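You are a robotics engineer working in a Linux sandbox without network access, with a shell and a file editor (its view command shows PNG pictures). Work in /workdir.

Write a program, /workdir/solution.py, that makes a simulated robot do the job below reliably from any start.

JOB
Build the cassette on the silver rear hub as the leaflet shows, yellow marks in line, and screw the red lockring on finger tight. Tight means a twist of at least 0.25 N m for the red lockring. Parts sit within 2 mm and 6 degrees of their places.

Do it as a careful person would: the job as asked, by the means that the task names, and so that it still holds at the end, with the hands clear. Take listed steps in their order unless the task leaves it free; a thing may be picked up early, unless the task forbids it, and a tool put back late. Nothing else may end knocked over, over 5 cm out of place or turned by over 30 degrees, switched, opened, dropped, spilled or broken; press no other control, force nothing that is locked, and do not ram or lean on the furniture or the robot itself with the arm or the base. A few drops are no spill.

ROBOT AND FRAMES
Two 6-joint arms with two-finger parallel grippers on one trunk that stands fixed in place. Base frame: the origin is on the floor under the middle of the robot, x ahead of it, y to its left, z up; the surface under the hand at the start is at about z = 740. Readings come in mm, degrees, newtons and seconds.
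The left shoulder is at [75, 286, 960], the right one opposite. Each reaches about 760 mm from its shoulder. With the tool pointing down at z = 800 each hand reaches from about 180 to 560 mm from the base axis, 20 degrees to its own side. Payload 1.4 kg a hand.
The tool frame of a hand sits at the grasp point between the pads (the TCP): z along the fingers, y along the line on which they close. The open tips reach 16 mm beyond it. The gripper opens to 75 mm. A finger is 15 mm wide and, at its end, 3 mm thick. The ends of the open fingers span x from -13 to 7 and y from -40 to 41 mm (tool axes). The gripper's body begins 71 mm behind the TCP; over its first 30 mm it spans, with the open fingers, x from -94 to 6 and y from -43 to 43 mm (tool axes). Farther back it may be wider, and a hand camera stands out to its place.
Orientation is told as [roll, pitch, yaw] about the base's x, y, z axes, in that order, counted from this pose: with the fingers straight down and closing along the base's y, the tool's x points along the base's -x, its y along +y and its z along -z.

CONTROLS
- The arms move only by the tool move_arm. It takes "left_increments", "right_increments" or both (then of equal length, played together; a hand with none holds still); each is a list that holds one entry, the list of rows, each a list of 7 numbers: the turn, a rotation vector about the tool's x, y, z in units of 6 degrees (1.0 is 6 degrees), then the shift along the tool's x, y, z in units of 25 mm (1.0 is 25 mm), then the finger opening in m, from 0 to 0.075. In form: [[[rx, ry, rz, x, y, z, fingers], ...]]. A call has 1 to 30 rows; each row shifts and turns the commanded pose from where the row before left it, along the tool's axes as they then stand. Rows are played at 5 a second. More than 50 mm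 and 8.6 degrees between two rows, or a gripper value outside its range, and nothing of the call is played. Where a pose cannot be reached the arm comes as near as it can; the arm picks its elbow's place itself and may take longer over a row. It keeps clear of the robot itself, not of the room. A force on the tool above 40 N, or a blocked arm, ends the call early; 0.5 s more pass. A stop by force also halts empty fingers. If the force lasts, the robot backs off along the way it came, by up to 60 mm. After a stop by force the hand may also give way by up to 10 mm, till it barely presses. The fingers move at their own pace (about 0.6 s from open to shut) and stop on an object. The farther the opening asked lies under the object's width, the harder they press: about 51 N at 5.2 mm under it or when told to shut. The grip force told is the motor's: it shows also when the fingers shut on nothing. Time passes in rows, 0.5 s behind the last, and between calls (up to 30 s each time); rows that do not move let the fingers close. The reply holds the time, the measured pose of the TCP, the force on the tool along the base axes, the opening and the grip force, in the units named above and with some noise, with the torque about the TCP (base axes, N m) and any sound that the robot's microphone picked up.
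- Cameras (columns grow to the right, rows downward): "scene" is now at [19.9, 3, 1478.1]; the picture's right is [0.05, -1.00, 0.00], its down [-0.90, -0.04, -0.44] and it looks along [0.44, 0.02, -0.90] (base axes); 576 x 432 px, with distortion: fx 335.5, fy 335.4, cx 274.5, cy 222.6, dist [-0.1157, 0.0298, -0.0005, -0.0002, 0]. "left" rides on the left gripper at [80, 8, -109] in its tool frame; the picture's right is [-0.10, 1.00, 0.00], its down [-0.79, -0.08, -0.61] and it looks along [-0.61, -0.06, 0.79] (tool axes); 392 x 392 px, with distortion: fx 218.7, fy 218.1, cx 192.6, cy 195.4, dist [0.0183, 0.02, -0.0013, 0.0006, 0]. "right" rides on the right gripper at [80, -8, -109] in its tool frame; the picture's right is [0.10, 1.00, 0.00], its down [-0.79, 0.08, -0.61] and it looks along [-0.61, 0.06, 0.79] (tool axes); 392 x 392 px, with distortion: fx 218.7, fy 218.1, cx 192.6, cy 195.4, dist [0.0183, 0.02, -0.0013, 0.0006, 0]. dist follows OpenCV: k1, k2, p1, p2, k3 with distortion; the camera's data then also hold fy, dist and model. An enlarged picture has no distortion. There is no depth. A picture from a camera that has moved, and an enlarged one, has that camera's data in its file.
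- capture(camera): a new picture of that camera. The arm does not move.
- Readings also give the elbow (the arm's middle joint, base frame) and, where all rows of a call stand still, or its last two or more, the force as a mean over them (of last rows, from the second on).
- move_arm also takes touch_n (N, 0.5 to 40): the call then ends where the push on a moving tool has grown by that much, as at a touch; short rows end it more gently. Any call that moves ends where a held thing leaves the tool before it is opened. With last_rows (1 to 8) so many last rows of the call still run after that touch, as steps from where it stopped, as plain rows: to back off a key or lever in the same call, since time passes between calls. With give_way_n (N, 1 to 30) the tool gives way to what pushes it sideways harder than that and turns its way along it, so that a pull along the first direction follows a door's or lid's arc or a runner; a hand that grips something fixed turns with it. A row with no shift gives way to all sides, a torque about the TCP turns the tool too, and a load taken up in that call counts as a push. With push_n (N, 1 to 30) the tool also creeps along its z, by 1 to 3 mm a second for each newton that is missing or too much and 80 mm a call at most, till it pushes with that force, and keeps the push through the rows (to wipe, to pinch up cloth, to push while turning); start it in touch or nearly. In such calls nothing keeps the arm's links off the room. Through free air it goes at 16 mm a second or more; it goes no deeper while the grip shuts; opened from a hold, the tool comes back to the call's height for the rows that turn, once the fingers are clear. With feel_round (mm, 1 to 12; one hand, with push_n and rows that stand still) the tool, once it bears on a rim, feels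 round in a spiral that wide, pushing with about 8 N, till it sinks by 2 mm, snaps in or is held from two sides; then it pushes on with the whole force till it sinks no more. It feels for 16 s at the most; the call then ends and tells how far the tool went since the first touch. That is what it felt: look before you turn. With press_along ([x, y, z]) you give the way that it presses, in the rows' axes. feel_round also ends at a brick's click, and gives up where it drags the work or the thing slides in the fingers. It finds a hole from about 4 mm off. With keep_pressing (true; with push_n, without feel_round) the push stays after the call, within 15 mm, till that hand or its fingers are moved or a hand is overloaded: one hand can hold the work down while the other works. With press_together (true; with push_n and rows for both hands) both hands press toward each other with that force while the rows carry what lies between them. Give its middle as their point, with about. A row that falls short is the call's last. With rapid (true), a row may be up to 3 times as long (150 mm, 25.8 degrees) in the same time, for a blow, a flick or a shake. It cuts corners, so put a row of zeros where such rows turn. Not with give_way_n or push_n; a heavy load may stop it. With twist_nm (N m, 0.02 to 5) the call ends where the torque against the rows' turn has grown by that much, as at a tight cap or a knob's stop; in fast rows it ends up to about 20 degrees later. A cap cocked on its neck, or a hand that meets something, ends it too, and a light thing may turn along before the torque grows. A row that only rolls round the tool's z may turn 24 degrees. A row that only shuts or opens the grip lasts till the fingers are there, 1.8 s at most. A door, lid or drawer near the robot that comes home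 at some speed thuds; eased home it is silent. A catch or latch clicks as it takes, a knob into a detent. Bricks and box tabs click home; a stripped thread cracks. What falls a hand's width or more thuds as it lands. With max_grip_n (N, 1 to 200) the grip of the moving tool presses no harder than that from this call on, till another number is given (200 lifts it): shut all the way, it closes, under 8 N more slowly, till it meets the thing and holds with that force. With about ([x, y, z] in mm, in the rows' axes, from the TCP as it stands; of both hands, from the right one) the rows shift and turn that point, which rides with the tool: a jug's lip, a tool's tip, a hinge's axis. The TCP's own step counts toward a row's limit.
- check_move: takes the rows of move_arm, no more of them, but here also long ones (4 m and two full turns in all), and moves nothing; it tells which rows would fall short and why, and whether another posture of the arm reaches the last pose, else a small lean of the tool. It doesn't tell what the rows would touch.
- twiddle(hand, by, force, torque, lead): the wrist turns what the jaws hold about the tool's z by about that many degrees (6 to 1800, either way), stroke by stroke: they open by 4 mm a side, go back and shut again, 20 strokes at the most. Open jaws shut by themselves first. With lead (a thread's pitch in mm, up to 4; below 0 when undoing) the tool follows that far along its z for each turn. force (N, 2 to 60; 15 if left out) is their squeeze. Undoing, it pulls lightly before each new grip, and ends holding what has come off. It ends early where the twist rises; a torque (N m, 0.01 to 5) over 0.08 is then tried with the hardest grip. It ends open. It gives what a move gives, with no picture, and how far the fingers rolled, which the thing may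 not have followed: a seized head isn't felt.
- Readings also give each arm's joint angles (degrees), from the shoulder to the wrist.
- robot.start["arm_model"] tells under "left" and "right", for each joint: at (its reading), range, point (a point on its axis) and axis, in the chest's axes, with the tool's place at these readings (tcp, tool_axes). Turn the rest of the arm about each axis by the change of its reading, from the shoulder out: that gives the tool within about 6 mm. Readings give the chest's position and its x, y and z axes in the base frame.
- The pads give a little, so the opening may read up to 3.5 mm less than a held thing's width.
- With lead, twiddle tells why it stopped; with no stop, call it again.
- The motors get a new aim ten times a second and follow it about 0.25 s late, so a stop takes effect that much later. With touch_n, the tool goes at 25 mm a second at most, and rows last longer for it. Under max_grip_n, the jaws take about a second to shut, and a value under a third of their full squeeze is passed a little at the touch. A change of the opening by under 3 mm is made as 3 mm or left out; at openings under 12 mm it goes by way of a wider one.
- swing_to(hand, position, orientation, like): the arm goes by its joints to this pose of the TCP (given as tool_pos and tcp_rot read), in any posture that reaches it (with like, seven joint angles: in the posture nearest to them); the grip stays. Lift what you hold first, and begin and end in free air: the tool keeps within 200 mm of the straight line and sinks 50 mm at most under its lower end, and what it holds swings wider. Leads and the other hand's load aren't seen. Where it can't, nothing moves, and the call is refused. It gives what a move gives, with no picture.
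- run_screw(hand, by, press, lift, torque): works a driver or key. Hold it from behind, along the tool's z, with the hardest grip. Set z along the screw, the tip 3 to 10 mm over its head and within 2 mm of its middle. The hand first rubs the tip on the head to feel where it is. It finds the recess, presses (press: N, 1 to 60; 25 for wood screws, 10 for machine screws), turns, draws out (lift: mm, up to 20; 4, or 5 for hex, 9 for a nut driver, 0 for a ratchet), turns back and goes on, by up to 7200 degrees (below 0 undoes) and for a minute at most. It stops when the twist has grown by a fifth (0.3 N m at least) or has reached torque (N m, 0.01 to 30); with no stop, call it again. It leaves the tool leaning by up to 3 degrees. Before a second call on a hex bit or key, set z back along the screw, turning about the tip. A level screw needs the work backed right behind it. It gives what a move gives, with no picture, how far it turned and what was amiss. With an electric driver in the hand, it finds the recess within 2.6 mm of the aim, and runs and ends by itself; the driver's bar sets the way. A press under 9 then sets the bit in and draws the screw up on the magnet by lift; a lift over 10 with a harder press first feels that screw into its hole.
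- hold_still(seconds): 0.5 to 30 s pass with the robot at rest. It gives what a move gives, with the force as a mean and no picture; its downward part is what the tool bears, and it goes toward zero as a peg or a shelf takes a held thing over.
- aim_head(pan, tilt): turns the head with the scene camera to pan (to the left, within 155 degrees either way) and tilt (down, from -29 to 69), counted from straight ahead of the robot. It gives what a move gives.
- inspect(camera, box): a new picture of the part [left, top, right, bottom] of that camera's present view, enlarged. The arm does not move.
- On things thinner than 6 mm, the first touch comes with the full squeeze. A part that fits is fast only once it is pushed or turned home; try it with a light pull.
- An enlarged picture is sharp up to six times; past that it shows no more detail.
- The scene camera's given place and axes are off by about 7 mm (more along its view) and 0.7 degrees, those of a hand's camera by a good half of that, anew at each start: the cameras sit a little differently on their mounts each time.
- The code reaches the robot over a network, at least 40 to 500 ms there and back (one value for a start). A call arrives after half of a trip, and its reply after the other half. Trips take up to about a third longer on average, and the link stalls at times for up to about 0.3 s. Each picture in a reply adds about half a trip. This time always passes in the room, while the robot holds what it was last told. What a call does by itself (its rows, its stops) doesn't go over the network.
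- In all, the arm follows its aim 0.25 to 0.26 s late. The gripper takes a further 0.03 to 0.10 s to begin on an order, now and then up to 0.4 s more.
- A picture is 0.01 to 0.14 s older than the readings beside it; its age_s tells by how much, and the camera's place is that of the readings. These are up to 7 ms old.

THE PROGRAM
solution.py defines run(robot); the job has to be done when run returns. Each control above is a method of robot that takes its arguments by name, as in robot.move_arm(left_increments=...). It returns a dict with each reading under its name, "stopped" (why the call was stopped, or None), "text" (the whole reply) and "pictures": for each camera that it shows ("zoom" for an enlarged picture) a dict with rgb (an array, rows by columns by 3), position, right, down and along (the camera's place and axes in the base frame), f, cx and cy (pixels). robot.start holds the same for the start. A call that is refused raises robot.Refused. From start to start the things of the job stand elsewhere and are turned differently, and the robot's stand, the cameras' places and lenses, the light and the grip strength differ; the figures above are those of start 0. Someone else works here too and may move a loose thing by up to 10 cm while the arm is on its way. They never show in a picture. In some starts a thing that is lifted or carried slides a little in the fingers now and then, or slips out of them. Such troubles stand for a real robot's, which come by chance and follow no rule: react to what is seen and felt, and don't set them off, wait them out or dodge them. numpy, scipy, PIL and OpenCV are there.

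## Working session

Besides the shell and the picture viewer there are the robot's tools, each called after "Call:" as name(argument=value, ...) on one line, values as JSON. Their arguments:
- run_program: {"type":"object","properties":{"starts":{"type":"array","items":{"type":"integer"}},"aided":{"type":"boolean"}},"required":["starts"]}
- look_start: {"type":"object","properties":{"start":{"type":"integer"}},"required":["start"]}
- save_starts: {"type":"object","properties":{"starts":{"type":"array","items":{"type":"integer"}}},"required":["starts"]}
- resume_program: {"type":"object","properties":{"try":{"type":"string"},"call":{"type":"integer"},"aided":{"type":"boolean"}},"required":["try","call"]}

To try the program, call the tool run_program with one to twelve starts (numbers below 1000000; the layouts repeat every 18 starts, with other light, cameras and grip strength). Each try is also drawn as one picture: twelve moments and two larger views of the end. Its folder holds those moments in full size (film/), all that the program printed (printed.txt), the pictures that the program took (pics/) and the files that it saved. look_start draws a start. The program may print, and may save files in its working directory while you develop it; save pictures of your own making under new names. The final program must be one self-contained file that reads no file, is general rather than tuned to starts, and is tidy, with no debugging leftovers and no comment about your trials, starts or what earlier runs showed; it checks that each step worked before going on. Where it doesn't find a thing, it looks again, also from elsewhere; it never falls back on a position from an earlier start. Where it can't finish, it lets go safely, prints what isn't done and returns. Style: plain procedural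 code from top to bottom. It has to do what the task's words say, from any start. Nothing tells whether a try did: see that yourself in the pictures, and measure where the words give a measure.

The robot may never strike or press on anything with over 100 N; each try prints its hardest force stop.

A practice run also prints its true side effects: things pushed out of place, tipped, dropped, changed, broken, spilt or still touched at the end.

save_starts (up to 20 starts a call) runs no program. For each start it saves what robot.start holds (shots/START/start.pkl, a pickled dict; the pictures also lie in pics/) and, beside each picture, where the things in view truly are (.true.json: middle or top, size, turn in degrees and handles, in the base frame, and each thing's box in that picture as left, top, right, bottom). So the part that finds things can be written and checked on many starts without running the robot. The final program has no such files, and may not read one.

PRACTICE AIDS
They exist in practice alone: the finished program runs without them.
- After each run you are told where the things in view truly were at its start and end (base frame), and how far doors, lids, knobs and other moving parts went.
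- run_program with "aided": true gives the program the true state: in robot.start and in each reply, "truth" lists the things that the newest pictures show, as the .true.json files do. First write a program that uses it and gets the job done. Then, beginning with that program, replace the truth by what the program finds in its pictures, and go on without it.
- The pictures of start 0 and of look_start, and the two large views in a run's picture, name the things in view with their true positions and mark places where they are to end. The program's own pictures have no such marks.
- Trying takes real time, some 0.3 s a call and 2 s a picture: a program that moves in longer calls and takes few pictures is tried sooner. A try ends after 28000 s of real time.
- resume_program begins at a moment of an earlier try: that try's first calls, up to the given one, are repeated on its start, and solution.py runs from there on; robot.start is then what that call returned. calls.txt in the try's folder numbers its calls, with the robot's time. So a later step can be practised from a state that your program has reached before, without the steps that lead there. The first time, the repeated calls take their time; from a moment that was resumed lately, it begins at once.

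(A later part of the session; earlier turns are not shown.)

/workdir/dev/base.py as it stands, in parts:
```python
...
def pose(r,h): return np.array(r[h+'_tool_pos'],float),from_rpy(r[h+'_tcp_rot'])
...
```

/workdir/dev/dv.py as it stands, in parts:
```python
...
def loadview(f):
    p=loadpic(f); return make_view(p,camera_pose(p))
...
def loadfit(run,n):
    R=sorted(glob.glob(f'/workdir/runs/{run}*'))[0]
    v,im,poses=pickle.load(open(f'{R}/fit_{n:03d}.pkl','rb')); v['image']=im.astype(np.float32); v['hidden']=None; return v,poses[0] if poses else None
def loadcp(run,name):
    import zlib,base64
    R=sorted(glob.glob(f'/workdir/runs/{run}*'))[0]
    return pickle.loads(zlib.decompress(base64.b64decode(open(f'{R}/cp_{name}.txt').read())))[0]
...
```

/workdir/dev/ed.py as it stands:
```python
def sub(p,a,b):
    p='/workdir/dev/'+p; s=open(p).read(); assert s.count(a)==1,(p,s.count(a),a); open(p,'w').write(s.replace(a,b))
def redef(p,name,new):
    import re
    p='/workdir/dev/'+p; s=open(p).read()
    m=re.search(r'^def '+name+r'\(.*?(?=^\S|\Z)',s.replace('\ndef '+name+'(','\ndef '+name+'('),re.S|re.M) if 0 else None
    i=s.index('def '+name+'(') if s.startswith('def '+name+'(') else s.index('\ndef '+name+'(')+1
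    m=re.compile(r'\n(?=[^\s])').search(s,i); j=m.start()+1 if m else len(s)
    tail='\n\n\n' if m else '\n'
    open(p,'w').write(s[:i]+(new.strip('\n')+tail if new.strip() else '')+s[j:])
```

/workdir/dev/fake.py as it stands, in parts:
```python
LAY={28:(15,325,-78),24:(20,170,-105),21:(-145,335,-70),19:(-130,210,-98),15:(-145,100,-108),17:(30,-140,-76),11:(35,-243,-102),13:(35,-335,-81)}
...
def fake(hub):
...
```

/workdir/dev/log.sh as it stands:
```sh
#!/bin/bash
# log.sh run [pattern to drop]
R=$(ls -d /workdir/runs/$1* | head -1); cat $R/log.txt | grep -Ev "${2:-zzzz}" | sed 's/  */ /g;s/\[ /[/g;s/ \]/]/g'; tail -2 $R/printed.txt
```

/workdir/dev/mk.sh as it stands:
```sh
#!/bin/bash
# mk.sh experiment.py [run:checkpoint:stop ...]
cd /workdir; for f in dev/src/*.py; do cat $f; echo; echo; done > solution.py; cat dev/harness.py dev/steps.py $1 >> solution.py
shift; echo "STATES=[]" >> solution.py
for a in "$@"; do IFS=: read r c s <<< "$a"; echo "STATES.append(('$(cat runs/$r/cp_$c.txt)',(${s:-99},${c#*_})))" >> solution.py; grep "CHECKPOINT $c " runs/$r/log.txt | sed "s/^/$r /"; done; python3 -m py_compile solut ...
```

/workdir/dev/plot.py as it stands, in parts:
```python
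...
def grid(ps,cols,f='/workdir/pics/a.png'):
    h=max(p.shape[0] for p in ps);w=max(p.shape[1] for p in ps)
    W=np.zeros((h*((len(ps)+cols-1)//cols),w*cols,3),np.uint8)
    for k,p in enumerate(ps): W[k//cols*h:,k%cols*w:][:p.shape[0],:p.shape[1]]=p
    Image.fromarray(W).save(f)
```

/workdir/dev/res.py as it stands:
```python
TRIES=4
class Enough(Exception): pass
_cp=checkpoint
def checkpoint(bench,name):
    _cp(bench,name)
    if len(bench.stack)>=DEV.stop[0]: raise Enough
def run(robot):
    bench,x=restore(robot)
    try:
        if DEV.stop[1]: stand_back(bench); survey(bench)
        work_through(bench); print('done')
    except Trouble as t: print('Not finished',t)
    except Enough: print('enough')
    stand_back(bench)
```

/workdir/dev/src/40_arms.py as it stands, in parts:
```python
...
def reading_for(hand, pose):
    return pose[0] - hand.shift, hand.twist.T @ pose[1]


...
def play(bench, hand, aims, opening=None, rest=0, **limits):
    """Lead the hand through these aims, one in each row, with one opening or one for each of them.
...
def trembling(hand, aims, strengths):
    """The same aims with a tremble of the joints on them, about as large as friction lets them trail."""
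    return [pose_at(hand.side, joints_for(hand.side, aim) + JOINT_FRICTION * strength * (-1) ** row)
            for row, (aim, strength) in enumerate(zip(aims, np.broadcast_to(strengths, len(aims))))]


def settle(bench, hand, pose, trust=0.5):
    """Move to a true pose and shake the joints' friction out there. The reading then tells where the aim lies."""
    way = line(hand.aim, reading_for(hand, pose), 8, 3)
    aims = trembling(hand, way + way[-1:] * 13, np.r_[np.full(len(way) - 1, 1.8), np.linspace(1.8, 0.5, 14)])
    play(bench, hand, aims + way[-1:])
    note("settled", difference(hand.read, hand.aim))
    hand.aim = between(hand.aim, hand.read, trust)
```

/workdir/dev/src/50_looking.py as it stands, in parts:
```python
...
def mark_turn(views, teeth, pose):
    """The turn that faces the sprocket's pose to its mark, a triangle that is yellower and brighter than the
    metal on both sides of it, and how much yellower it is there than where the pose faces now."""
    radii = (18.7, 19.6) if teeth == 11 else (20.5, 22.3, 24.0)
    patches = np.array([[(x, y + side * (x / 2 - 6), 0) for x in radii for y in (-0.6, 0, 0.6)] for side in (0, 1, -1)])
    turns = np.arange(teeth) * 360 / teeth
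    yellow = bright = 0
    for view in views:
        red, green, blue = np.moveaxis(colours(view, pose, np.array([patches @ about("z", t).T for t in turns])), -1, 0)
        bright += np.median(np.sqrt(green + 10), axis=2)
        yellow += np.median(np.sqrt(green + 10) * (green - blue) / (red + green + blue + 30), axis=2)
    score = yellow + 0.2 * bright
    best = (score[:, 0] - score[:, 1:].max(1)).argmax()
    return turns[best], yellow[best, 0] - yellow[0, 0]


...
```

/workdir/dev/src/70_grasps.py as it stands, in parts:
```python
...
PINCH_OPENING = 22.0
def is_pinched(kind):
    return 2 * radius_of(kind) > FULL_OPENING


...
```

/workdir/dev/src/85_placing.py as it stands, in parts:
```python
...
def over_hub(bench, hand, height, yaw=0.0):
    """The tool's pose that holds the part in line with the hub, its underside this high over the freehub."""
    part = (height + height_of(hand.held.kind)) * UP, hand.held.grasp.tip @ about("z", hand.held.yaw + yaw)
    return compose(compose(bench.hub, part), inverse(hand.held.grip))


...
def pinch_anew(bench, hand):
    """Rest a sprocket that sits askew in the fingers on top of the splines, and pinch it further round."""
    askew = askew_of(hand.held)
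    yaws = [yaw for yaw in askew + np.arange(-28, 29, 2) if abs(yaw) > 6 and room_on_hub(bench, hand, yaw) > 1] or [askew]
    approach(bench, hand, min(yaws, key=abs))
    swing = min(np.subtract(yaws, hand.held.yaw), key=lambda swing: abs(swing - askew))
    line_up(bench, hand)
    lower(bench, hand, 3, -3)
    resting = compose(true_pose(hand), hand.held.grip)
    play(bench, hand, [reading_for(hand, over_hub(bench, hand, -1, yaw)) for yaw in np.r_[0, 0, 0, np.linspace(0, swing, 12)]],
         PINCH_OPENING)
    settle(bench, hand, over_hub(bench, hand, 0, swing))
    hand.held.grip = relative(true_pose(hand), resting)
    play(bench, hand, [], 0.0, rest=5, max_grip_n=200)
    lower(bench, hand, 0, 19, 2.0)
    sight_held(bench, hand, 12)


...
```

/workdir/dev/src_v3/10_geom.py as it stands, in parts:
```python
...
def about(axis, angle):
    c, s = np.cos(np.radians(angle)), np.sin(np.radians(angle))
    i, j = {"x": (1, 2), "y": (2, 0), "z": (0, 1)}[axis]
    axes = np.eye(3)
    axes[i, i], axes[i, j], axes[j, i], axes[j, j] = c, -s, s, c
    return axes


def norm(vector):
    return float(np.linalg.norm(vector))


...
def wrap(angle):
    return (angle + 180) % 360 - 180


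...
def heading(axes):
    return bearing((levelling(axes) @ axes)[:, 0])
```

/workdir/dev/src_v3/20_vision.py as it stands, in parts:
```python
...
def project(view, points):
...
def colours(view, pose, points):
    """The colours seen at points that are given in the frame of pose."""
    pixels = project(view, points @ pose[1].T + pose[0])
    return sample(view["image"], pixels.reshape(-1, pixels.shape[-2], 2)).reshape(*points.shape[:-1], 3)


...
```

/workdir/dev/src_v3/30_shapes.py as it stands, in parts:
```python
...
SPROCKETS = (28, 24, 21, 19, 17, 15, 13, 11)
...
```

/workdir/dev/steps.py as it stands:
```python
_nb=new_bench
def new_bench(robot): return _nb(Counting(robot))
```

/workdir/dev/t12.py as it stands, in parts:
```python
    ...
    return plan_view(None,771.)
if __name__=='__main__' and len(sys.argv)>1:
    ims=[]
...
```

```bash
cd /workdir && python3 - <<'EOF'
exec(open('dev/dv.py').read())
ims=[]
for n in (25,26,27,28):
    f=f'runs/035_start53/pics/{n:03d}_zoom.png'
    im=np.array(Image.open(f).convert('RGB')); ims.append(cv2.resize(im[:,72:504],(500,500)))
for n in (95,98):
    v,p=loadfit('035_start53',n); im=v['image']; print(im.shape, im.max((0,1)))
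    d=np.clip(128+(im[...,1]-im[...,2])*8,0,255).astype(np.uint8); ims.append(cv2.resize(np.dstack([d]*3),(500,500)))
grid(ims,3)
EOF
grep -h "mark" runs/035_start53/log.txt | head -10
```

```text
[20 16s] mark -167.14 3.40
[21 16s] mark 165.00 1.65
[22 16s] mark -68.57 0.01
[23 16s] mark -154.29 0.03
[24 16s] mark -17.14 0.02
[25 16s] mark 154.29 1.83
[26 16s] mark 171.43 3.16
[27 16s] mark -171.43 -0.07
[28 16s] mark 170.53 1.12
[29 16s] mark -169.41 3.75Traceback (most recent call last):
  File "<stdin>", line 5, in <module>
    fp = builtins.open(filename, "rb")
FileNotFoundError: [Errno 2] No such file or directory: 'runs/035_start53/pics/025_zoom.png'
```

View /workdir/pics/a.png

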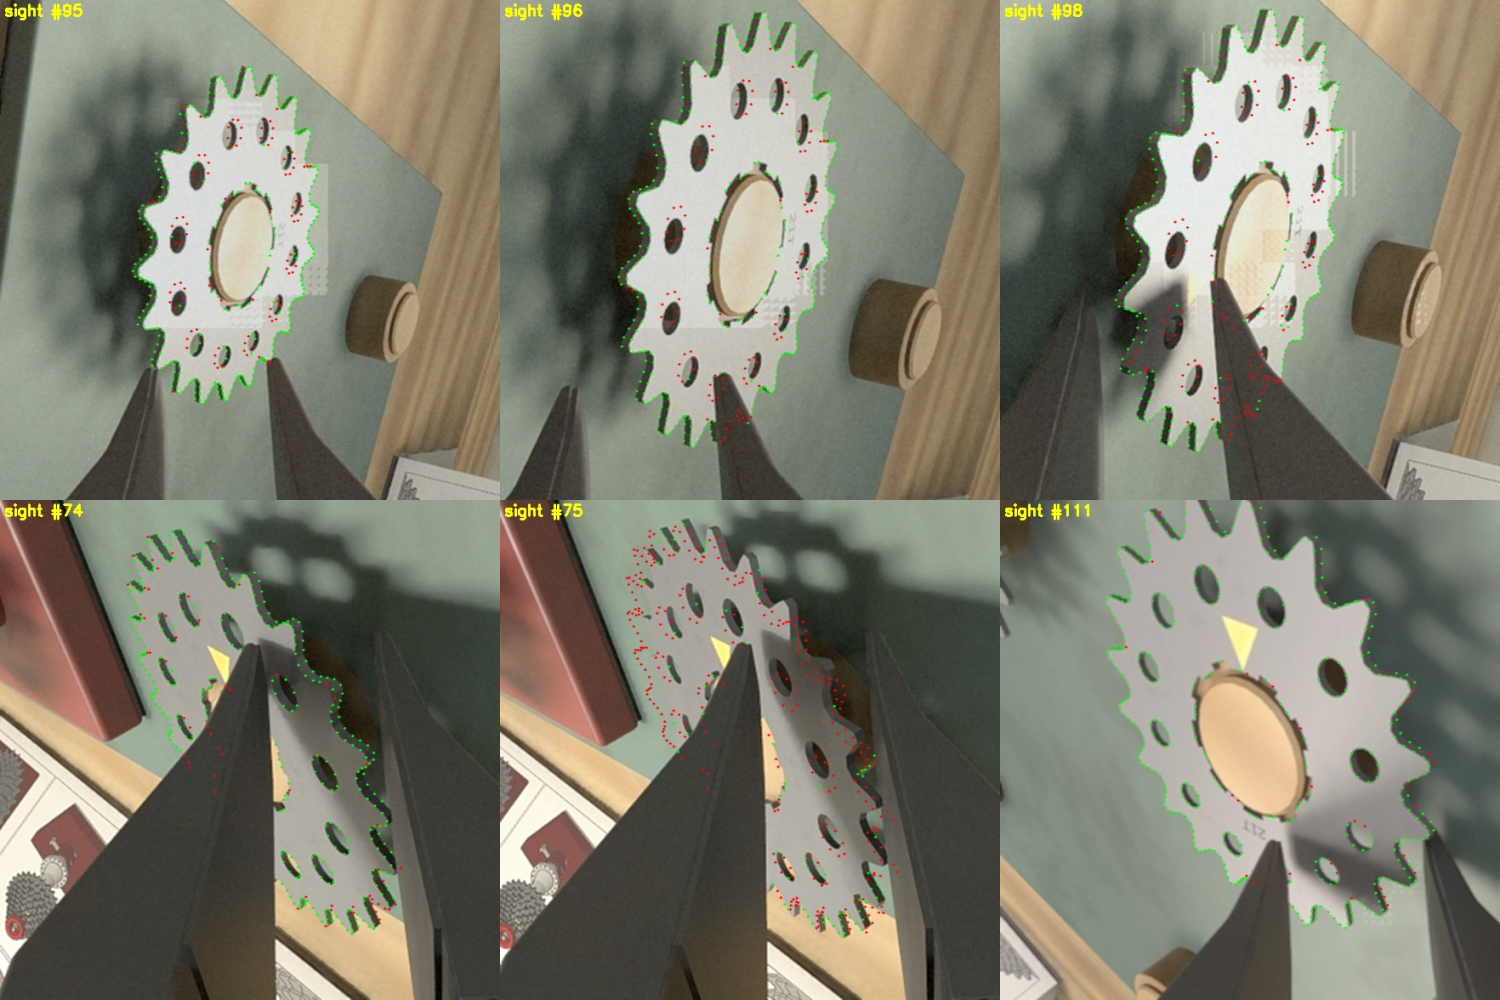

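```bash
cd /workdir && ls runs/035_start53/pics | grep png | sed -n 15,26p | tr '\n' ' '; python3 - <<'EOF'
exec(open('dev/dv.py').read())
ims=[]
fs=sorted(glob.glob('runs/035_start53/pics/02[0-9]_*.png'))
for f in fs[:4]:
    im=np.array(Image.open(f).convert('RGB')); ims.append(cv2.resize(im[:,72:504],(400,400)))
for n in (95,98):
    v,p=loadfit('035_start53',n); im=v['image']; print(im.shape, im.max((0,1)))
    d=np.clip(128+(im[...,1]-im[...,2])*8,0,255).astype(np.uint8); ims.append(cv2.resize(np.dstack([d]*3),(400,400)))
grid(ims,3); print(fs[:4])
EOF
```

```text
019_zoom.png 020_zoom.png 021_zoom.png 022_zoom.png 023_zoom.png 024_zoom.png 026_zoom.png 027_zoom.png 028_zoom.png 029_zoom.png 030_zoom.png 031_zoom.png (392, 392, 3) [213. 215. 216.]
(392, 392, 3) [236. 236. 232.]
['runs/035_start53/pics/020_zoom.png', 'runs/035_start53/pics/021_zoom.png', 'runs/035_start53/pics/022_zoom.png', 'runs/035_start53/pics/023_zoom.png']
```

View /workdir/pics/a.png

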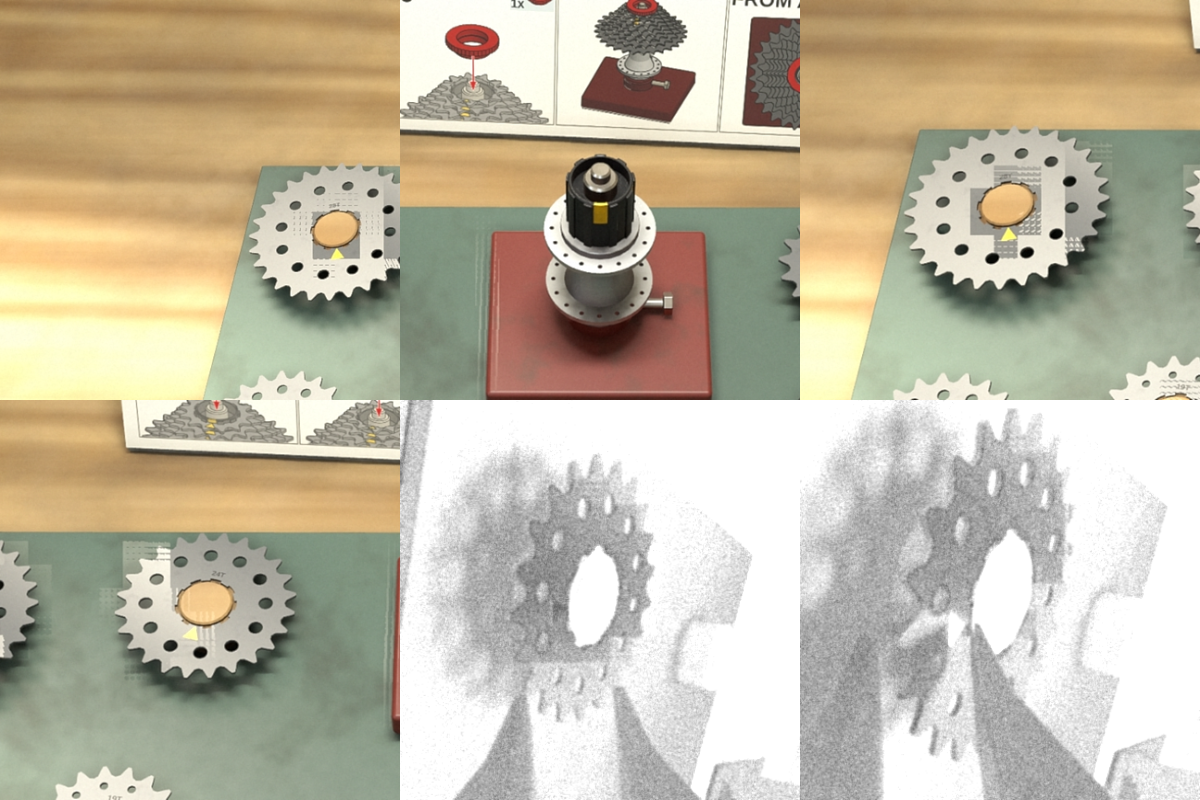

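```bash
cd /workdir && cat > dev/t17.py <<'EOF'
exec(open('dev/dv.py').read())
import re
def firsts(run):
    R=sorted(glob.glob(f'/workdir/runs/{run}*'))[0]; kind=None; out=[]
    for l in open(R+'/log.txt'):
        w=l.split()
        if len(w)>3 and w[2]=='PART': kind=w[3]; first=True
        if len(w)>3 and w[2]=='sight' and first and kind.isdigit(): first=False; out.append((int(kind),int(w[3][1:])))
    return out
if __name__=='__main__':
    ims=[]
    for run in ('035_start53','035_start48'):
        for kind,n in firsts(run):
            v,p=loadfit(run,n)
            g=np.linspace(-32,32,187); P=np.stack(np.broadcast_arrays(g[None,:],-g[:,None],0.),-1)
            im=colours(v,p,P).astype(np.uint8); cv2.putText(im,str(kind),(2,14),0,.5,(255,0,0),1); ims.append(im)
    grid(ims,8)
EOF
python3 dev/t17.py
```

```text
(no output)
```

View /workdir/pics/a.png

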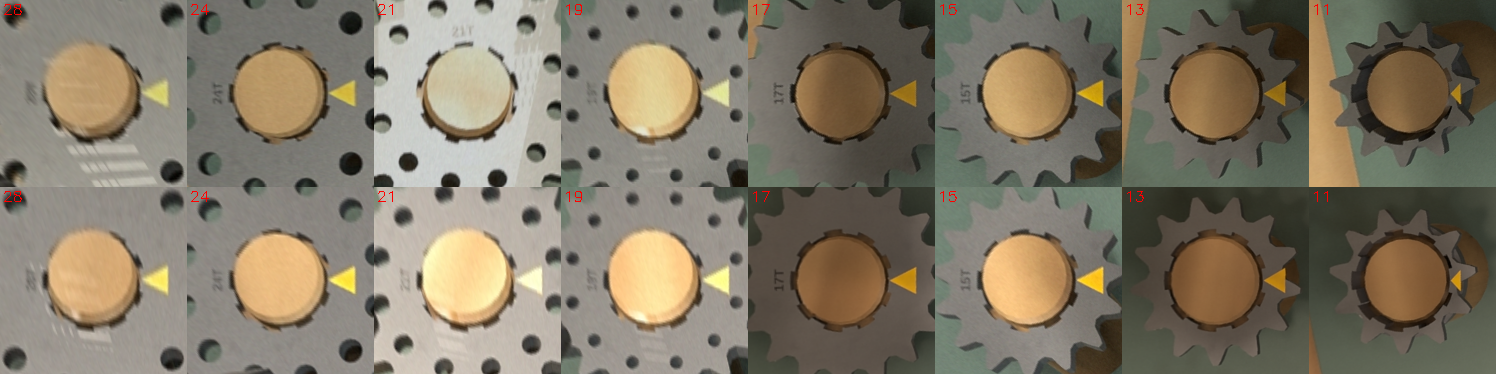

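```bash
cd /workdir && cat > /tmp/e.py <<'EOF'
exec(open('/workdir/dev/ed.py').read())
redef('src/50_looking.py','mark_turn','''
def mark_turn(views, teeth, pose):
    """The turn that faces the sprocket's pose to its mark, and how much clearer that is there than where the pose
    faces now. The mark is a triangle, yellower and brighter than the metal on both sides of it. Glare can wash it
    out, but not the dark lettering that the larger sprockets have opposite it."""
    radii = (18.7, 19.6) if teeth == 11 else (20.5, 22.3, 24.0)
    mark = np.array([[(x, y + side * (x / 2 - 6), 0) for x in radii for y in (-0.6, 0, 0.6)] for side in (0, 1, -1)])
    lettering = np.array([[(x, y + side * 7.5, 0) for x in (-20.6, -21.4, -22.2) for y in np.linspace(-2.8, 2.8, 9)]
                          for side in (0, 1, -1)])
    turns = np.arange(teeth) * 360 / teeth
    yellow = bright = dark = 0
    for view in views:
        red, green, blue = np.moveaxis(colours(view, pose, np.array([mark @ about("z", t).T for t in turns])), -1, 0)
        bright += np.median(np.sqrt(green + 10), axis=2)
        yellow += np.median(np.sqrt(green + 10) * (green - blue) / (red + green + blue + 30), axis=2)
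        grey = np.sqrt(colours(view, pose, np.array([lettering @ about("z", t).T for t in turns]))[..., 1] + 10).mean(2)
        dark += np.clip(grey[:, 1:].min(1) - grey[:, 0], 0, 0.6) * (teeth >= 15)
    score = yellow + 0.2 * bright
    best = (score[:, 0] - score[:, 1:].max(1) + dark).argmax()
    return turns[best], yellow[best, 0] - yellow[0, 0] + dark[best] - dark[0]
''')
EOF
python3 /tmp/e.py; cat > dev/t18.py <<'EOF'
exec(open('dev/dv.py').read())
ns=dict(globals()); exec(open('dev/src_v3/50_looking.py').read(),ns); old=ns['mark_turn']
rows=[]
for R in sorted(glob.glob('runs/03[45]_*')):
    kind=None; run=R[5:]
    for l in open(R+'/log.txt'):
        w=l.split()
        if len(w)<4: continue
        if w[2]=='PART': kind=w[3]
        if w[2] in('sight','held') and kind and kind.isdigit() and float(w[4])>.5:
            n=int(w[3][1:]); K=int(kind)
            ns_=[n] if w[2]=='sight' else list(range(n-(1 if is_pinched(K) else 2),n+1))
            V=[loadfit(run,i) for i in ns_]; p=V[0][1]; V=[v for v,_ in V]
            a,c=mark_turn(V,K,p); a0,c0=old(V,K,p)
            off=(p[0],p[1]@about('z',360/K*3)); cc=mark_turn(V,K,off)[1]; cc0=old(V,K,off)[1]
            rows.append((w[2]=='sight',cc,cc0))
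            if (a or a0) and max(c,c0)>.25 or run=='035_start53' and K==21 and w[2]=='sight': print(run,w[2],n,K,'new',round(wrap(a)),round(c,2),'old',round(wrap(a0)),round(c0,2))
rows=np.array(rows)
for s in (1,0): r=rows[rows[:,0]==s]; print(len(r),np.percentile(r[:,1:],[1,3,10,50],axis=0).T)
EOF
python3 dev/t18.py
```

```text
035_start53 sight 95 21 new -86 0.32 old 171 -0.07
035_start53 sight 96 21 new -86 0.46 old 51 -0.02
035_start53 sight 97 21 new -86 0.46 old -86 -0.0
035_start53 sight 98 21 new 171 0.43 old -86 0.27
035_start59 sight 56 24 new 165 0.64 old 15 0.16
035_start59 sight 57 24 new 165 0.53 old 15 0.17
035_start59 sight 58 24 new -180 0.68 old -180 0.08
789 [[0.49 1.15 1.69 3.09]
 [0.23 0.78 1.45 2.79]]
808 [[2.19 2.69 3.2  7.07]
 [2.15 2.35 3.   6.2 ]]
```

```bash
cd /workdir && python3 - <<'EOF'
exec(open('/workdir/dev/ed.py').read())
sub('src/50_looking.py',"return turns[best], yellow[best, 0] - yellow[0, 0] + dark[best] - dark[0]","return turns[best], yellow[best, 0] - yellow[0, 0]")
sub('src/50_looking.py',"and how much clearer that is there than where the pose\n    faces now.","and how much yellower it is there than where the pose\n    faces now.")
EOF
cat > dev/t19.py <<'EOF'
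exec(open('dev/dv.py').read()); exec(open('dev/fake.py').read())
ns=dict(globals()); exec(open('dev/src_v3/50_looking.py').read(),ns); old=ns['mark_turn']
n=0
for R in sorted(glob.glob('runs/03[345]_*')):
    try: b=loadcp(R[5:],'1_0')
    except Exception: continue
    V=[loadview(f) for f in sorted(glob.glob(R+'/pics/0[234]*_zoom.png')) if Image.open(f).size[0]>500]
    for p in b.parts:
        if p.kind not in SPROCKETS: continue
        v=min(V,key=lambda v:norm(project(v,p.pose[0])-[288,216]))
        if norm(project(v,p.pose[0])-[288,216])>60: continue
        want=LAY[p.kind][2]-90; n+=1
        a,c=mark_turn([v],p.kind,p.pose); a0,c0=old([v],p.kind,p.pose)
        e,e0=wrap(heading(p.pose[1])+a-want),wrap(heading(p.pose[1])+a0-want)
        if max(abs(e),abs(e0))>6: print(R,p.kind,'new',round(e),'old',round(e0))
print(n)
EOF
python3 dev/t19.py
```

```text
runs/033_start31 11 new 33 old 33
runs/034_start36 24 new -15 old -15
runs/034_start36 15 new 48 old 0
runs/034_start36 13 new 28 old 28
runs/034_start36 11 new -33 old -33
runs/034_start38 24 new 120 old 90
runs/034_start38 21 new 85 old 51
runs/034_start38 19 new 151 old -95
runs/034_start38 17 new 84 old -64
runs/034_start38 15 new 120 old -96
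runs/034_start38 13 new 55 old 55
runs/034_start38 11 new -66 old -66
runs/034_start41 24 new 45 old -15
runs/034_start41 19 new 152 old -133
runs/034_start41 15 new 72 old 96
runs/034_start41 13 new 55 old 55
runs/035_start53 21 new 0 old 86
238
```

```bash
cd /workdir && cat > /tmp/e.py <<'EOF'
exec(open('/workdir/dev/ed.py').read())
sub('src/85_placing.py','''    play(bench, hand, [reading_for(hand, over_hub(bench, hand, -1, yaw)) for yaw in np.r_[0, 0, 0, np.linspace(0, swing, 12)]],
         PINCH_OPENING)
    settle(bench, hand, over_hub(bench, hand, 0, swing))
''','''    play(bench, hand, [], 36.0, rest=3)
    play(bench, hand, trembling(hand, [reading_for(hand, over_hub(bench, hand, 3, yaw)) for yaw in np.linspace(0, swing, 14)], 1.5))
    for height in (3, 1, 0):
        settle(bench, hand, over_hub(bench, hand, height, swing), trust=0.7)
''')
EOF
python3 /tmp/e.py; dev/mk.sh dev/res.py 035_start53:4_0:5 035_start53:15_1 035_start56:2_1:3 035_start58:2_3:3
```

```text
035_start53 [185 341s] CHECKPOINT 4_0 185
035_start53 [898 1777s] CHECKPOINT 15_1 898
035_start56 [154 266s] CHECKPOINT 2_1 154
035_start58 [354 445s] CHECKPOINT 2_3 354
```

Call:
resume_program(try="035_start53", call=185, aided=true)

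```text
start 53: the program ran to its end; ended at 627 s after 143 calls; force stops 0; side effects: none; picture: runs/038_start53/film.png
truly, at the start (base frame, mm): twenty-eight-tooth sprocket middle [550.0, 320.0, 770.0], turned -78.0 degrees; black spacer ring middle [375.0, -130.0, 772.0], turned -90.0 degrees; twenty-four-tooth sprocket middle [555.0, 165.0, 770.0], turned -105.0 degrees; black spacer ring middle [375.0, -205.0, 772.0], turned -90.0 degrees; twenty-one-tooth sprocket middle [390.0, 330.0, 770.0], turned -70.0 degrees; black spacer ring middle [375.0, -280.0, 772.0], turned -90.0 degrees; nineteen-tooth sprocket middle [405.0, 205.0, 770.0], turned -98.0 degrees; black spacer ring middle [460.0, -130.0, 772.0], turned -90.0 degrees; seventeen-tooth sprocket middle [565.0, -145.0, 770.0], turned -76.0 degrees; black spacer ring middle [460.0, -205.0, 772.0], turned -90.0 degrees; fifteen-tooth sprocket middle [390.0, 95.0, 770.0], turned -108.0 degrees; black spacer ring middle [460.0, -280.0, 772.0], turned -90.0 degrees; thirteen-tooth sprocket middle [570.0, -340.0, 770.0], turned -81.0 degrees; eleven-tooth sprocket middle [570.0, -248.0, 771.0], turned -102.0 degrees; red lockring middle [425.0, -355.0, 766.0], turned -90.0 degrees
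truly, at the end (base frame, mm): twenty-eight-tooth sprocket middle [535.0, -5.0, 848.0], turned -90.0 degrees; black spacer ring middle [535.0, -5.0, 855.0], turned -89.0 degrees; twenty-four-tooth sprocket middle [535.0, -5.0, 853.0], turned -90.0 degrees; black spacer ring middle [375.0, -205.0, 772.0], turned -90.0 degrees; twenty-one-tooth sprocket middle [535.0, -5.0, 857.0], turned -90.0 degrees; black spacer ring middle [375.0, -280.0, 772.0], turned -90.0 degrees; nineteen-tooth sprocket middle [405.0, 205.0, 770.0], turned -98.0 degrees; seventeen-tooth sprocket middle [565.0, -145.0, 770.0], turned -76.0 degrees; black spacer ring middle [460.0, -205.0, 772.0], turned -90.0 degrees; fifteen-tooth sprocket middle [390.0, 95.0, 770.0], turned -108.0 degrees; black spacer ring middle [460.0, -280.0, 772.0], turned -90.0 degrees; thirteen-tooth sprocket middle [570.0, -340.0, 770.0], turned -81.0 degrees; eleven-tooth sprocket middle [570.0, -248.0, 771.0], turned -102.0 degrees; red lockring middle [425.0, -355.0, 766.0], turned -90.0 degrees
Looking again, because the left arm was short of its aim.
enough
```

Call:
resume_program(try="035_start56", call=154, aided=true)

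```text
start 56: the program ran to its end; ended at 396 s after 103 calls; force stops 0; side effects: none; picture: runs/039_start56/film.png
truly, at the start (base frame, mm): twenty-eight-tooth sprocket middle [450.0, 270.0, 770.0], turned -78.0 degrees; black spacer ring middle [275.0, -180.0, 772.0], turned -90.0 degrees; twenty-four-tooth sprocket middle [455.0, 115.0, 770.0], turned -105.0 degrees; black spacer ring middle [275.0, -255.0, 772.0], turned -90.0 degrees; twenty-one-tooth sprocket middle [290.0, 280.0, 770.0], turned -70.0 degrees; black spacer ring middle [275.0, -330.0, 772.0], turned -90.0 degrees; nineteen-tooth sprocket middle [305.0, 155.0, 770.0], turned -98.0 degrees; black spacer ring middle [360.0, -180.0, 772.0], turned -90.0 degrees; seventeen-tooth sprocket middle [465.0, -195.0, 770.0], turned -76.0 degrees; black spacer ring middle [360.0, -255.0, 772.0], turned -90.0 degrees; fifteen-tooth sprocket middle [290.0, 45.0, 770.0], turned -108.0 degrees; black spacer ring middle [360.0, -330.0, 772.0], turned -90.0 degrees; thirteen-tooth sprocket middle [470.0, -390.0, 770.0], turned -81.0 degrees; eleven-tooth sprocket middle [470.0, -298.0, 771.0], turned -102.0 degrees; red lockring middle [325.0, -405.0, 766.0], turned -90.0 degrees; cassette job board middle [375.0, -55.0, 756.0], turned -90.0 degrees
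truly, at the end (base frame, mm): twenty-eight-tooth sprocket middle [435.0, -55.0, 848.0], turned -90.0 degrees; black spacer ring middle [275.0, -180.0, 772.0], turned -90.0 degrees; twenty-four-tooth sprocket middle [435.0, -55.0, 853.0], turned -90.0 degrees; black spacer ring middle [275.0, -255.0, 772.0], turned -90.0 degrees; twenty-one-tooth sprocket middle [290.0, 280.0, 770.0], turned -70.0 degrees; black spacer ring middle [275.0, -330.0, 772.0], turned -90.0 degrees; nineteen-tooth sprocket middle [305.0, 155.0, 770.0], turned -98.0 degrees; black spacer ring middle [435.0, -55.0, 850.0], turned -88.0 degrees; seventeen-tooth sprocket middle [465.0, -195.0, 770.0], turned -76.0 degrees; black spacer ring middle [360.0, -255.0, 772.0], turned -90.0 degrees; fifteen-tooth sprocket middle [290.0, 45.0, 770.0], turned -108.0 degrees; black spacer ring middle [360.0, -330.0, 772.0], turned -90.0 degrees; thirteen-tooth sprocket middle [470.0, -390.0, 770.0], turned -81.0 degrees; eleven-tooth sprocket middle [470.0, -298.0, 771.0], turned -102.0 degrees; red lockring middle [325.0, -405.0, 766.0], turned -90.0 degrees
enough
```

Call:
resume_program(try="035_start58", call=354, aided=true)

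```text
start 58: the program ran to its end; ended at 965 s after 365 calls; force stops 1, the hardest at 40 N; side effects: none; picture: runs/040_start58/film.png
truly, at the start (base frame, mm): twenty-eight-tooth sprocket middle [450.0, 370.0, 770.0], turned -78.0 degrees; black spacer ring middle [275.0, -80.0, 772.0], turned -90.0 degrees; twenty-four-tooth sprocket middle [455.0, 215.0, 770.0], turned -105.0 degrees; black spacer ring middle [275.0, -155.0, 772.0], turned -90.0 degrees; twenty-one-tooth sprocket middle [290.0, 380.0, 770.0], turned -70.0 degrees; black spacer ring middle [275.0, -230.0, 772.0], turned -90.0 degrees; nineteen-tooth sprocket middle [305.0, 255.0, 770.0], turned -98.0 degrees; black spacer ring middle [360.0, -80.0, 772.0], turned -90.0 degrees; seventeen-tooth sprocket middle [465.0, -95.0, 770.0], turned -76.0 degrees; black spacer ring middle [360.0, -155.0, 772.0], turned -90.0 degrees; fifteen-tooth sprocket middle [290.0, 145.0, 770.0], turned -108.0 degrees; black spacer ring middle [360.0, -230.0, 772.0], turned -90.0 degrees; thirteen-tooth sprocket middle [470.0, -290.0, 770.0], turned -81.0 degrees; eleven-tooth sprocket middle [470.0, -198.0, 771.0], turned -102.0 degrees; red lockring middle [325.0, -305.0, 766.0], turned -90.0 degrees; silver rear hub middle [435.0, 45.0, 819.0], turned -90.0 degrees
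truly, at the end (base frame, mm): twenty-eight-tooth sprocket middle [435.0, 45.0, 848.0], turned -90.0 degrees; black spacer ring middle [275.0, -80.0, 772.0], turned -90.0 degrees; twenty-four-tooth sprocket middle [452.0, 180.0, 766.0], turned -145.0 degrees; black spacer ring middle [275.0, -155.0, 772.0], turned -90.0 degrees; twenty-one-tooth sprocket middle [290.0, 380.0, 770.0], turned -70.0 degrees; black spacer ring middle [275.0, -230.0, 772.0], turned -90.0 degrees; nineteen-tooth sprocket middle [305.0, 255.0, 770.0], turned -98.0 degrees; black spacer ring middle [436.0, 45.0, 850.0], turned -91.0 degrees; seventeen-tooth sprocket middle [465.0, -95.0, 770.0], turned -76.0 degrees; black spacer ring middle [360.0, -155.0, 772.0], turned -90.0 degrees; fifteen-tooth sprocket middle [290.0, 145.0, 770.0], turned -108.0 degrees; black spacer ring middle [360.0, -230.0, 772.0], turned -90.0 degrees; thirteen-tooth sprocket middle [470.0, -290.0, 770.0], turned -81.0 degrees; eleven-tooth sprocket middle [470.0, -198.0, 771.0], turned -102.0 degrees; red lockring middle [325.0, -305.0, 766.0], turned -90.0 degrees
Looking again, because the fingers missed the 24-tooth sprocket.
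Looking again, because the left arm was stopped in row 5 (left hand): the force on the tool passed its limit at 40 N (the readings are from after the stop); the commanded pose is now the measured one.
Looking again, because the 24-tooth sprocket is not where it was.
Not finished the right hand finds no place to watch the hub from
```

Call:
resume_program(try="035_start53", call=898, aided=true)

```text
start 53: the program ran to its end; ended at 1902 s after 68 calls; force stops 1, the hardest at 40 N; side effects: none; picture: runs/041_start53/film.png
truly, at the start (base frame, mm): twenty-eight-tooth sprocket middle [550.0, 320.0, 770.0], turned -78.0 degrees; black spacer ring middle [375.0, -130.0, 772.0], turned -90.0 degrees; twenty-four-tooth sprocket middle [555.0, 165.0, 770.0], turned -105.0 degrees; black spacer ring middle [375.0, -205.0, 772.0], turned -90.0 degrees; twenty-one-tooth sprocket middle [390.0, 330.0, 770.0], turned -70.0 degrees; black spacer ring middle [375.0, -280.0, 772.0], turned -90.0 degrees; nineteen-tooth sprocket middle [405.0, 205.0, 770.0], turned -98.0 degrees; black spacer ring middle [460.0, -130.0, 772.0], turned -90.0 degrees; seventeen-tooth sprocket middle [565.0, -145.0, 770.0], turned -76.0 degrees; black spacer ring middle [460.0, -205.0, 772.0], turned -90.0 degrees; fifteen-tooth sprocket middle [390.0, 95.0, 770.0], turned -108.0 degrees; black spacer ring middle [460.0, -280.0, 772.0], turned -90.0 degrees; thirteen-tooth sprocket middle [570.0, -340.0, 770.0], turned -81.0 degrees; eleven-tooth sprocket middle [570.0, -248.0, 771.0], turned -102.0 degrees; red lockring middle [425.0, -355.0, 766.0], turned -90.0 degrees
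truly, at the end (base frame, mm): twenty-eight-tooth sprocket middle [536.0, -5.0, 848.0], turned -90.0 degrees; black spacer ring middle [535.0, -5.0, 855.0], turned -90.0 degrees; twenty-four-tooth sprocket middle [535.0, -5.0, 853.0], turned -90.0 degrees; black spacer ring middle [536.0, -5.0, 864.0], turned -88.0 degrees; twenty-one-tooth sprocket middle [536.0, -5.0, 857.0], turned -91.0 degrees; black spacer ring middle [536.0, -5.0, 874.0], turned -90.0 degrees; nineteen-tooth sprocket middle [535.0, -5.0, 862.0], turned -90.0 degrees; seventeen-tooth sprocket middle [536.0, -5.0, 867.0], turned -90.0 degrees; black spacer ring middle [535.0, -5.0, 860.0], turned -89.0 degrees; fifteen-tooth sprocket middle [536.0, -5.0, 871.0], turned -90.0 degrees; black spacer ring middle [536.0, -5.0, 869.0], turned -87.0 degrees; thirteen-tooth sprocket middle [654.0, 12.0, 741.0], turned 112.0 degrees; eleven-tooth sprocket middle [632.0, -79.0, 749.0], turned -87.0 degrees; red lockring middle [631.0, 46.0, 752.0], turned -105.0 degrees
Looking again, because the lockring can't be made out on the hub.
Looking again, because the lockring can't be made out on the hub.
Looking again, because the lockring can't be made out on the hub.
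Not finished the lockring can't be made out on the hub
```

```bash
cd /workdir; dev/log.sh 041 'found|TRUTH|hub scene|mark .* 0.00' | cut -c1-150 | head -60; grep -v "^[0-9]* *\[\]$" runs/041_start53/texts.txt | cut -c1-220 | head -20
```

```text
[902 1803s] settled [0.6 -0.4 0.5 0.1 0.6 -0.4]
[913 1804s] survey 0 [524.9 -3.6 884.5] 179.79 753.23
[913 1804s] CHECKPOINT 15_0 913
[913 1804s] strokes left 45 20 -90
[915 1816s] hub hand #1 0.63 [-0.8 0. 2.4 -0.4 0. -0.1]
[915 1816s] ring #2 0.27 [-0. 0.2 10.2]
[915 1816s] TROUBLE the lockring can't be made out on the hub
[916 1816s] CHECKPOINT 15_1 916
[918 1828s] settled [-0.6 0.5 0.7 -0.1 0. 0.1]
[929 1829s] survey 0 [524.9 -3.6 884.5] 179.78 753.23
[929 1829s] strokes left 45 20 -90
[931 1840s] hub hand #3 0.62 [-0.6 -0.1 2.3 -0.4 0. -0.1]
[931 1840s] ring #4 0.27 [-0. 0. 7.8]
[931 1840s] TROUBLE the lockring can't be made out on the hub
[932 1840s] CHECKPOINT 15_2 932
[934 1852s] settled [0.2 0.2 0.4 -0. 0. -0.1]
[945 1854s] survey 0 [524.8 -3.6 884.6] 179.79 753.23
[945 1854s] strokes left 45 20 -90
[947 1865s] hub hand #5 0.63 [-0.6 0.3 2.3 -0.4 0. -0.1]
[947 1865s] ring #6 0.29 [-0. -0. 7.8]
[947 1865s] TROUBLE the lockring can't be made out on the hub
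[948 1865s] CHECKPOINT 15_3 948
[950 1877s] settled [0.2 1.3 0.3 0.1 -0.1 0.1]
[961 1878s] survey 0 [524.8 -3.6 884.6] 179.76 753.23
[961 1878s] strokes left 45 20 -90
[963 1890s] hub hand #7 0.63 [-0.3 -0. 2.5 -0.4 -0.1 -0.1]
[963 1890s] ring #8 0.27 [-0. 0.1 7.8]
[963 1890s] TROUBLE the lockring can't be made out on the hub
[966 1902s] settled [-0.4 -1.7 0.1 -0.2 0. -0.1]
Looking again, because the lockring can't be made out on the hub.
Not finished the lockring can't be made out on the hub
900  ["left hand out of reach, approached as far as the arm can: row 2 (row 2: the arm can't take that pose from this posture; short by 12.0 mm and 0.0 degrees)", "left joints allow a turn about the tool's z of: [30.0, 0
901  ["left joints allow a turn about the tool's z of: [110.0, -130.0]", 'stops so far: 1, the hardest at 40 N']
902  ["left joints allow a turn about the tool's z of: [110.0, -130.0]", 'stops so far: 1, the hardest at 40 N']
914  ["left joints allow a turn about the tool's z of: [30.0, -60.0]", 'stops so far: 1, the hardest at 40 N']
917  ["left joints allow a turn about the tool's z of: [110.0, -130.0]", 'stops so far: 1, the hardest at 40 N']
918  ["left joints allow a turn about the tool's z of: [110.0, -130.0]", 'stops so far: 1, the hardest at 40 N']
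930  ["left joints allow a turn about the tool's z of: [40.0, -60.0]", 'stops so far: 1, the hardest at 40 N']
933  ["left joints allow a turn about the tool's z of: [110.0, -130.0]", 'stops so far: 1, the hardest at 40 N']
934  ["left joints allow a turn about the tool's z of: [110.0, -130.0]", 'stops so far: 1, the hardest at 40 N']
946  ["left joints allow a turn about the tool's z of: [40.0, -60.0]", 'stops so far: 1, the hardest at 40 N']
949  ["left joints allow a turn about the tool's z of: [110.0, -130.0]", 'stops so far: 1, the hardest at 40 N']
950  ["left joints allow a turn about the tool's z of: [110.0, -130.0]", 'stops so far: 1, the hardest at 40 N']
962  ["left joints allow a turn about the tool's z of: [30.0, -60.0]", 'stops so far: 1, the hardest at 40 N']
965  ["left joints allow a turn about the tool's z of: [110.0, -130.0]", 'stops so far: 1, the hardest at 40 N']
966  ["left joints allow a turn about the tool's z of: [110.0, -130.0]", 'stops so far: 1, the hardest at 40 N']
```

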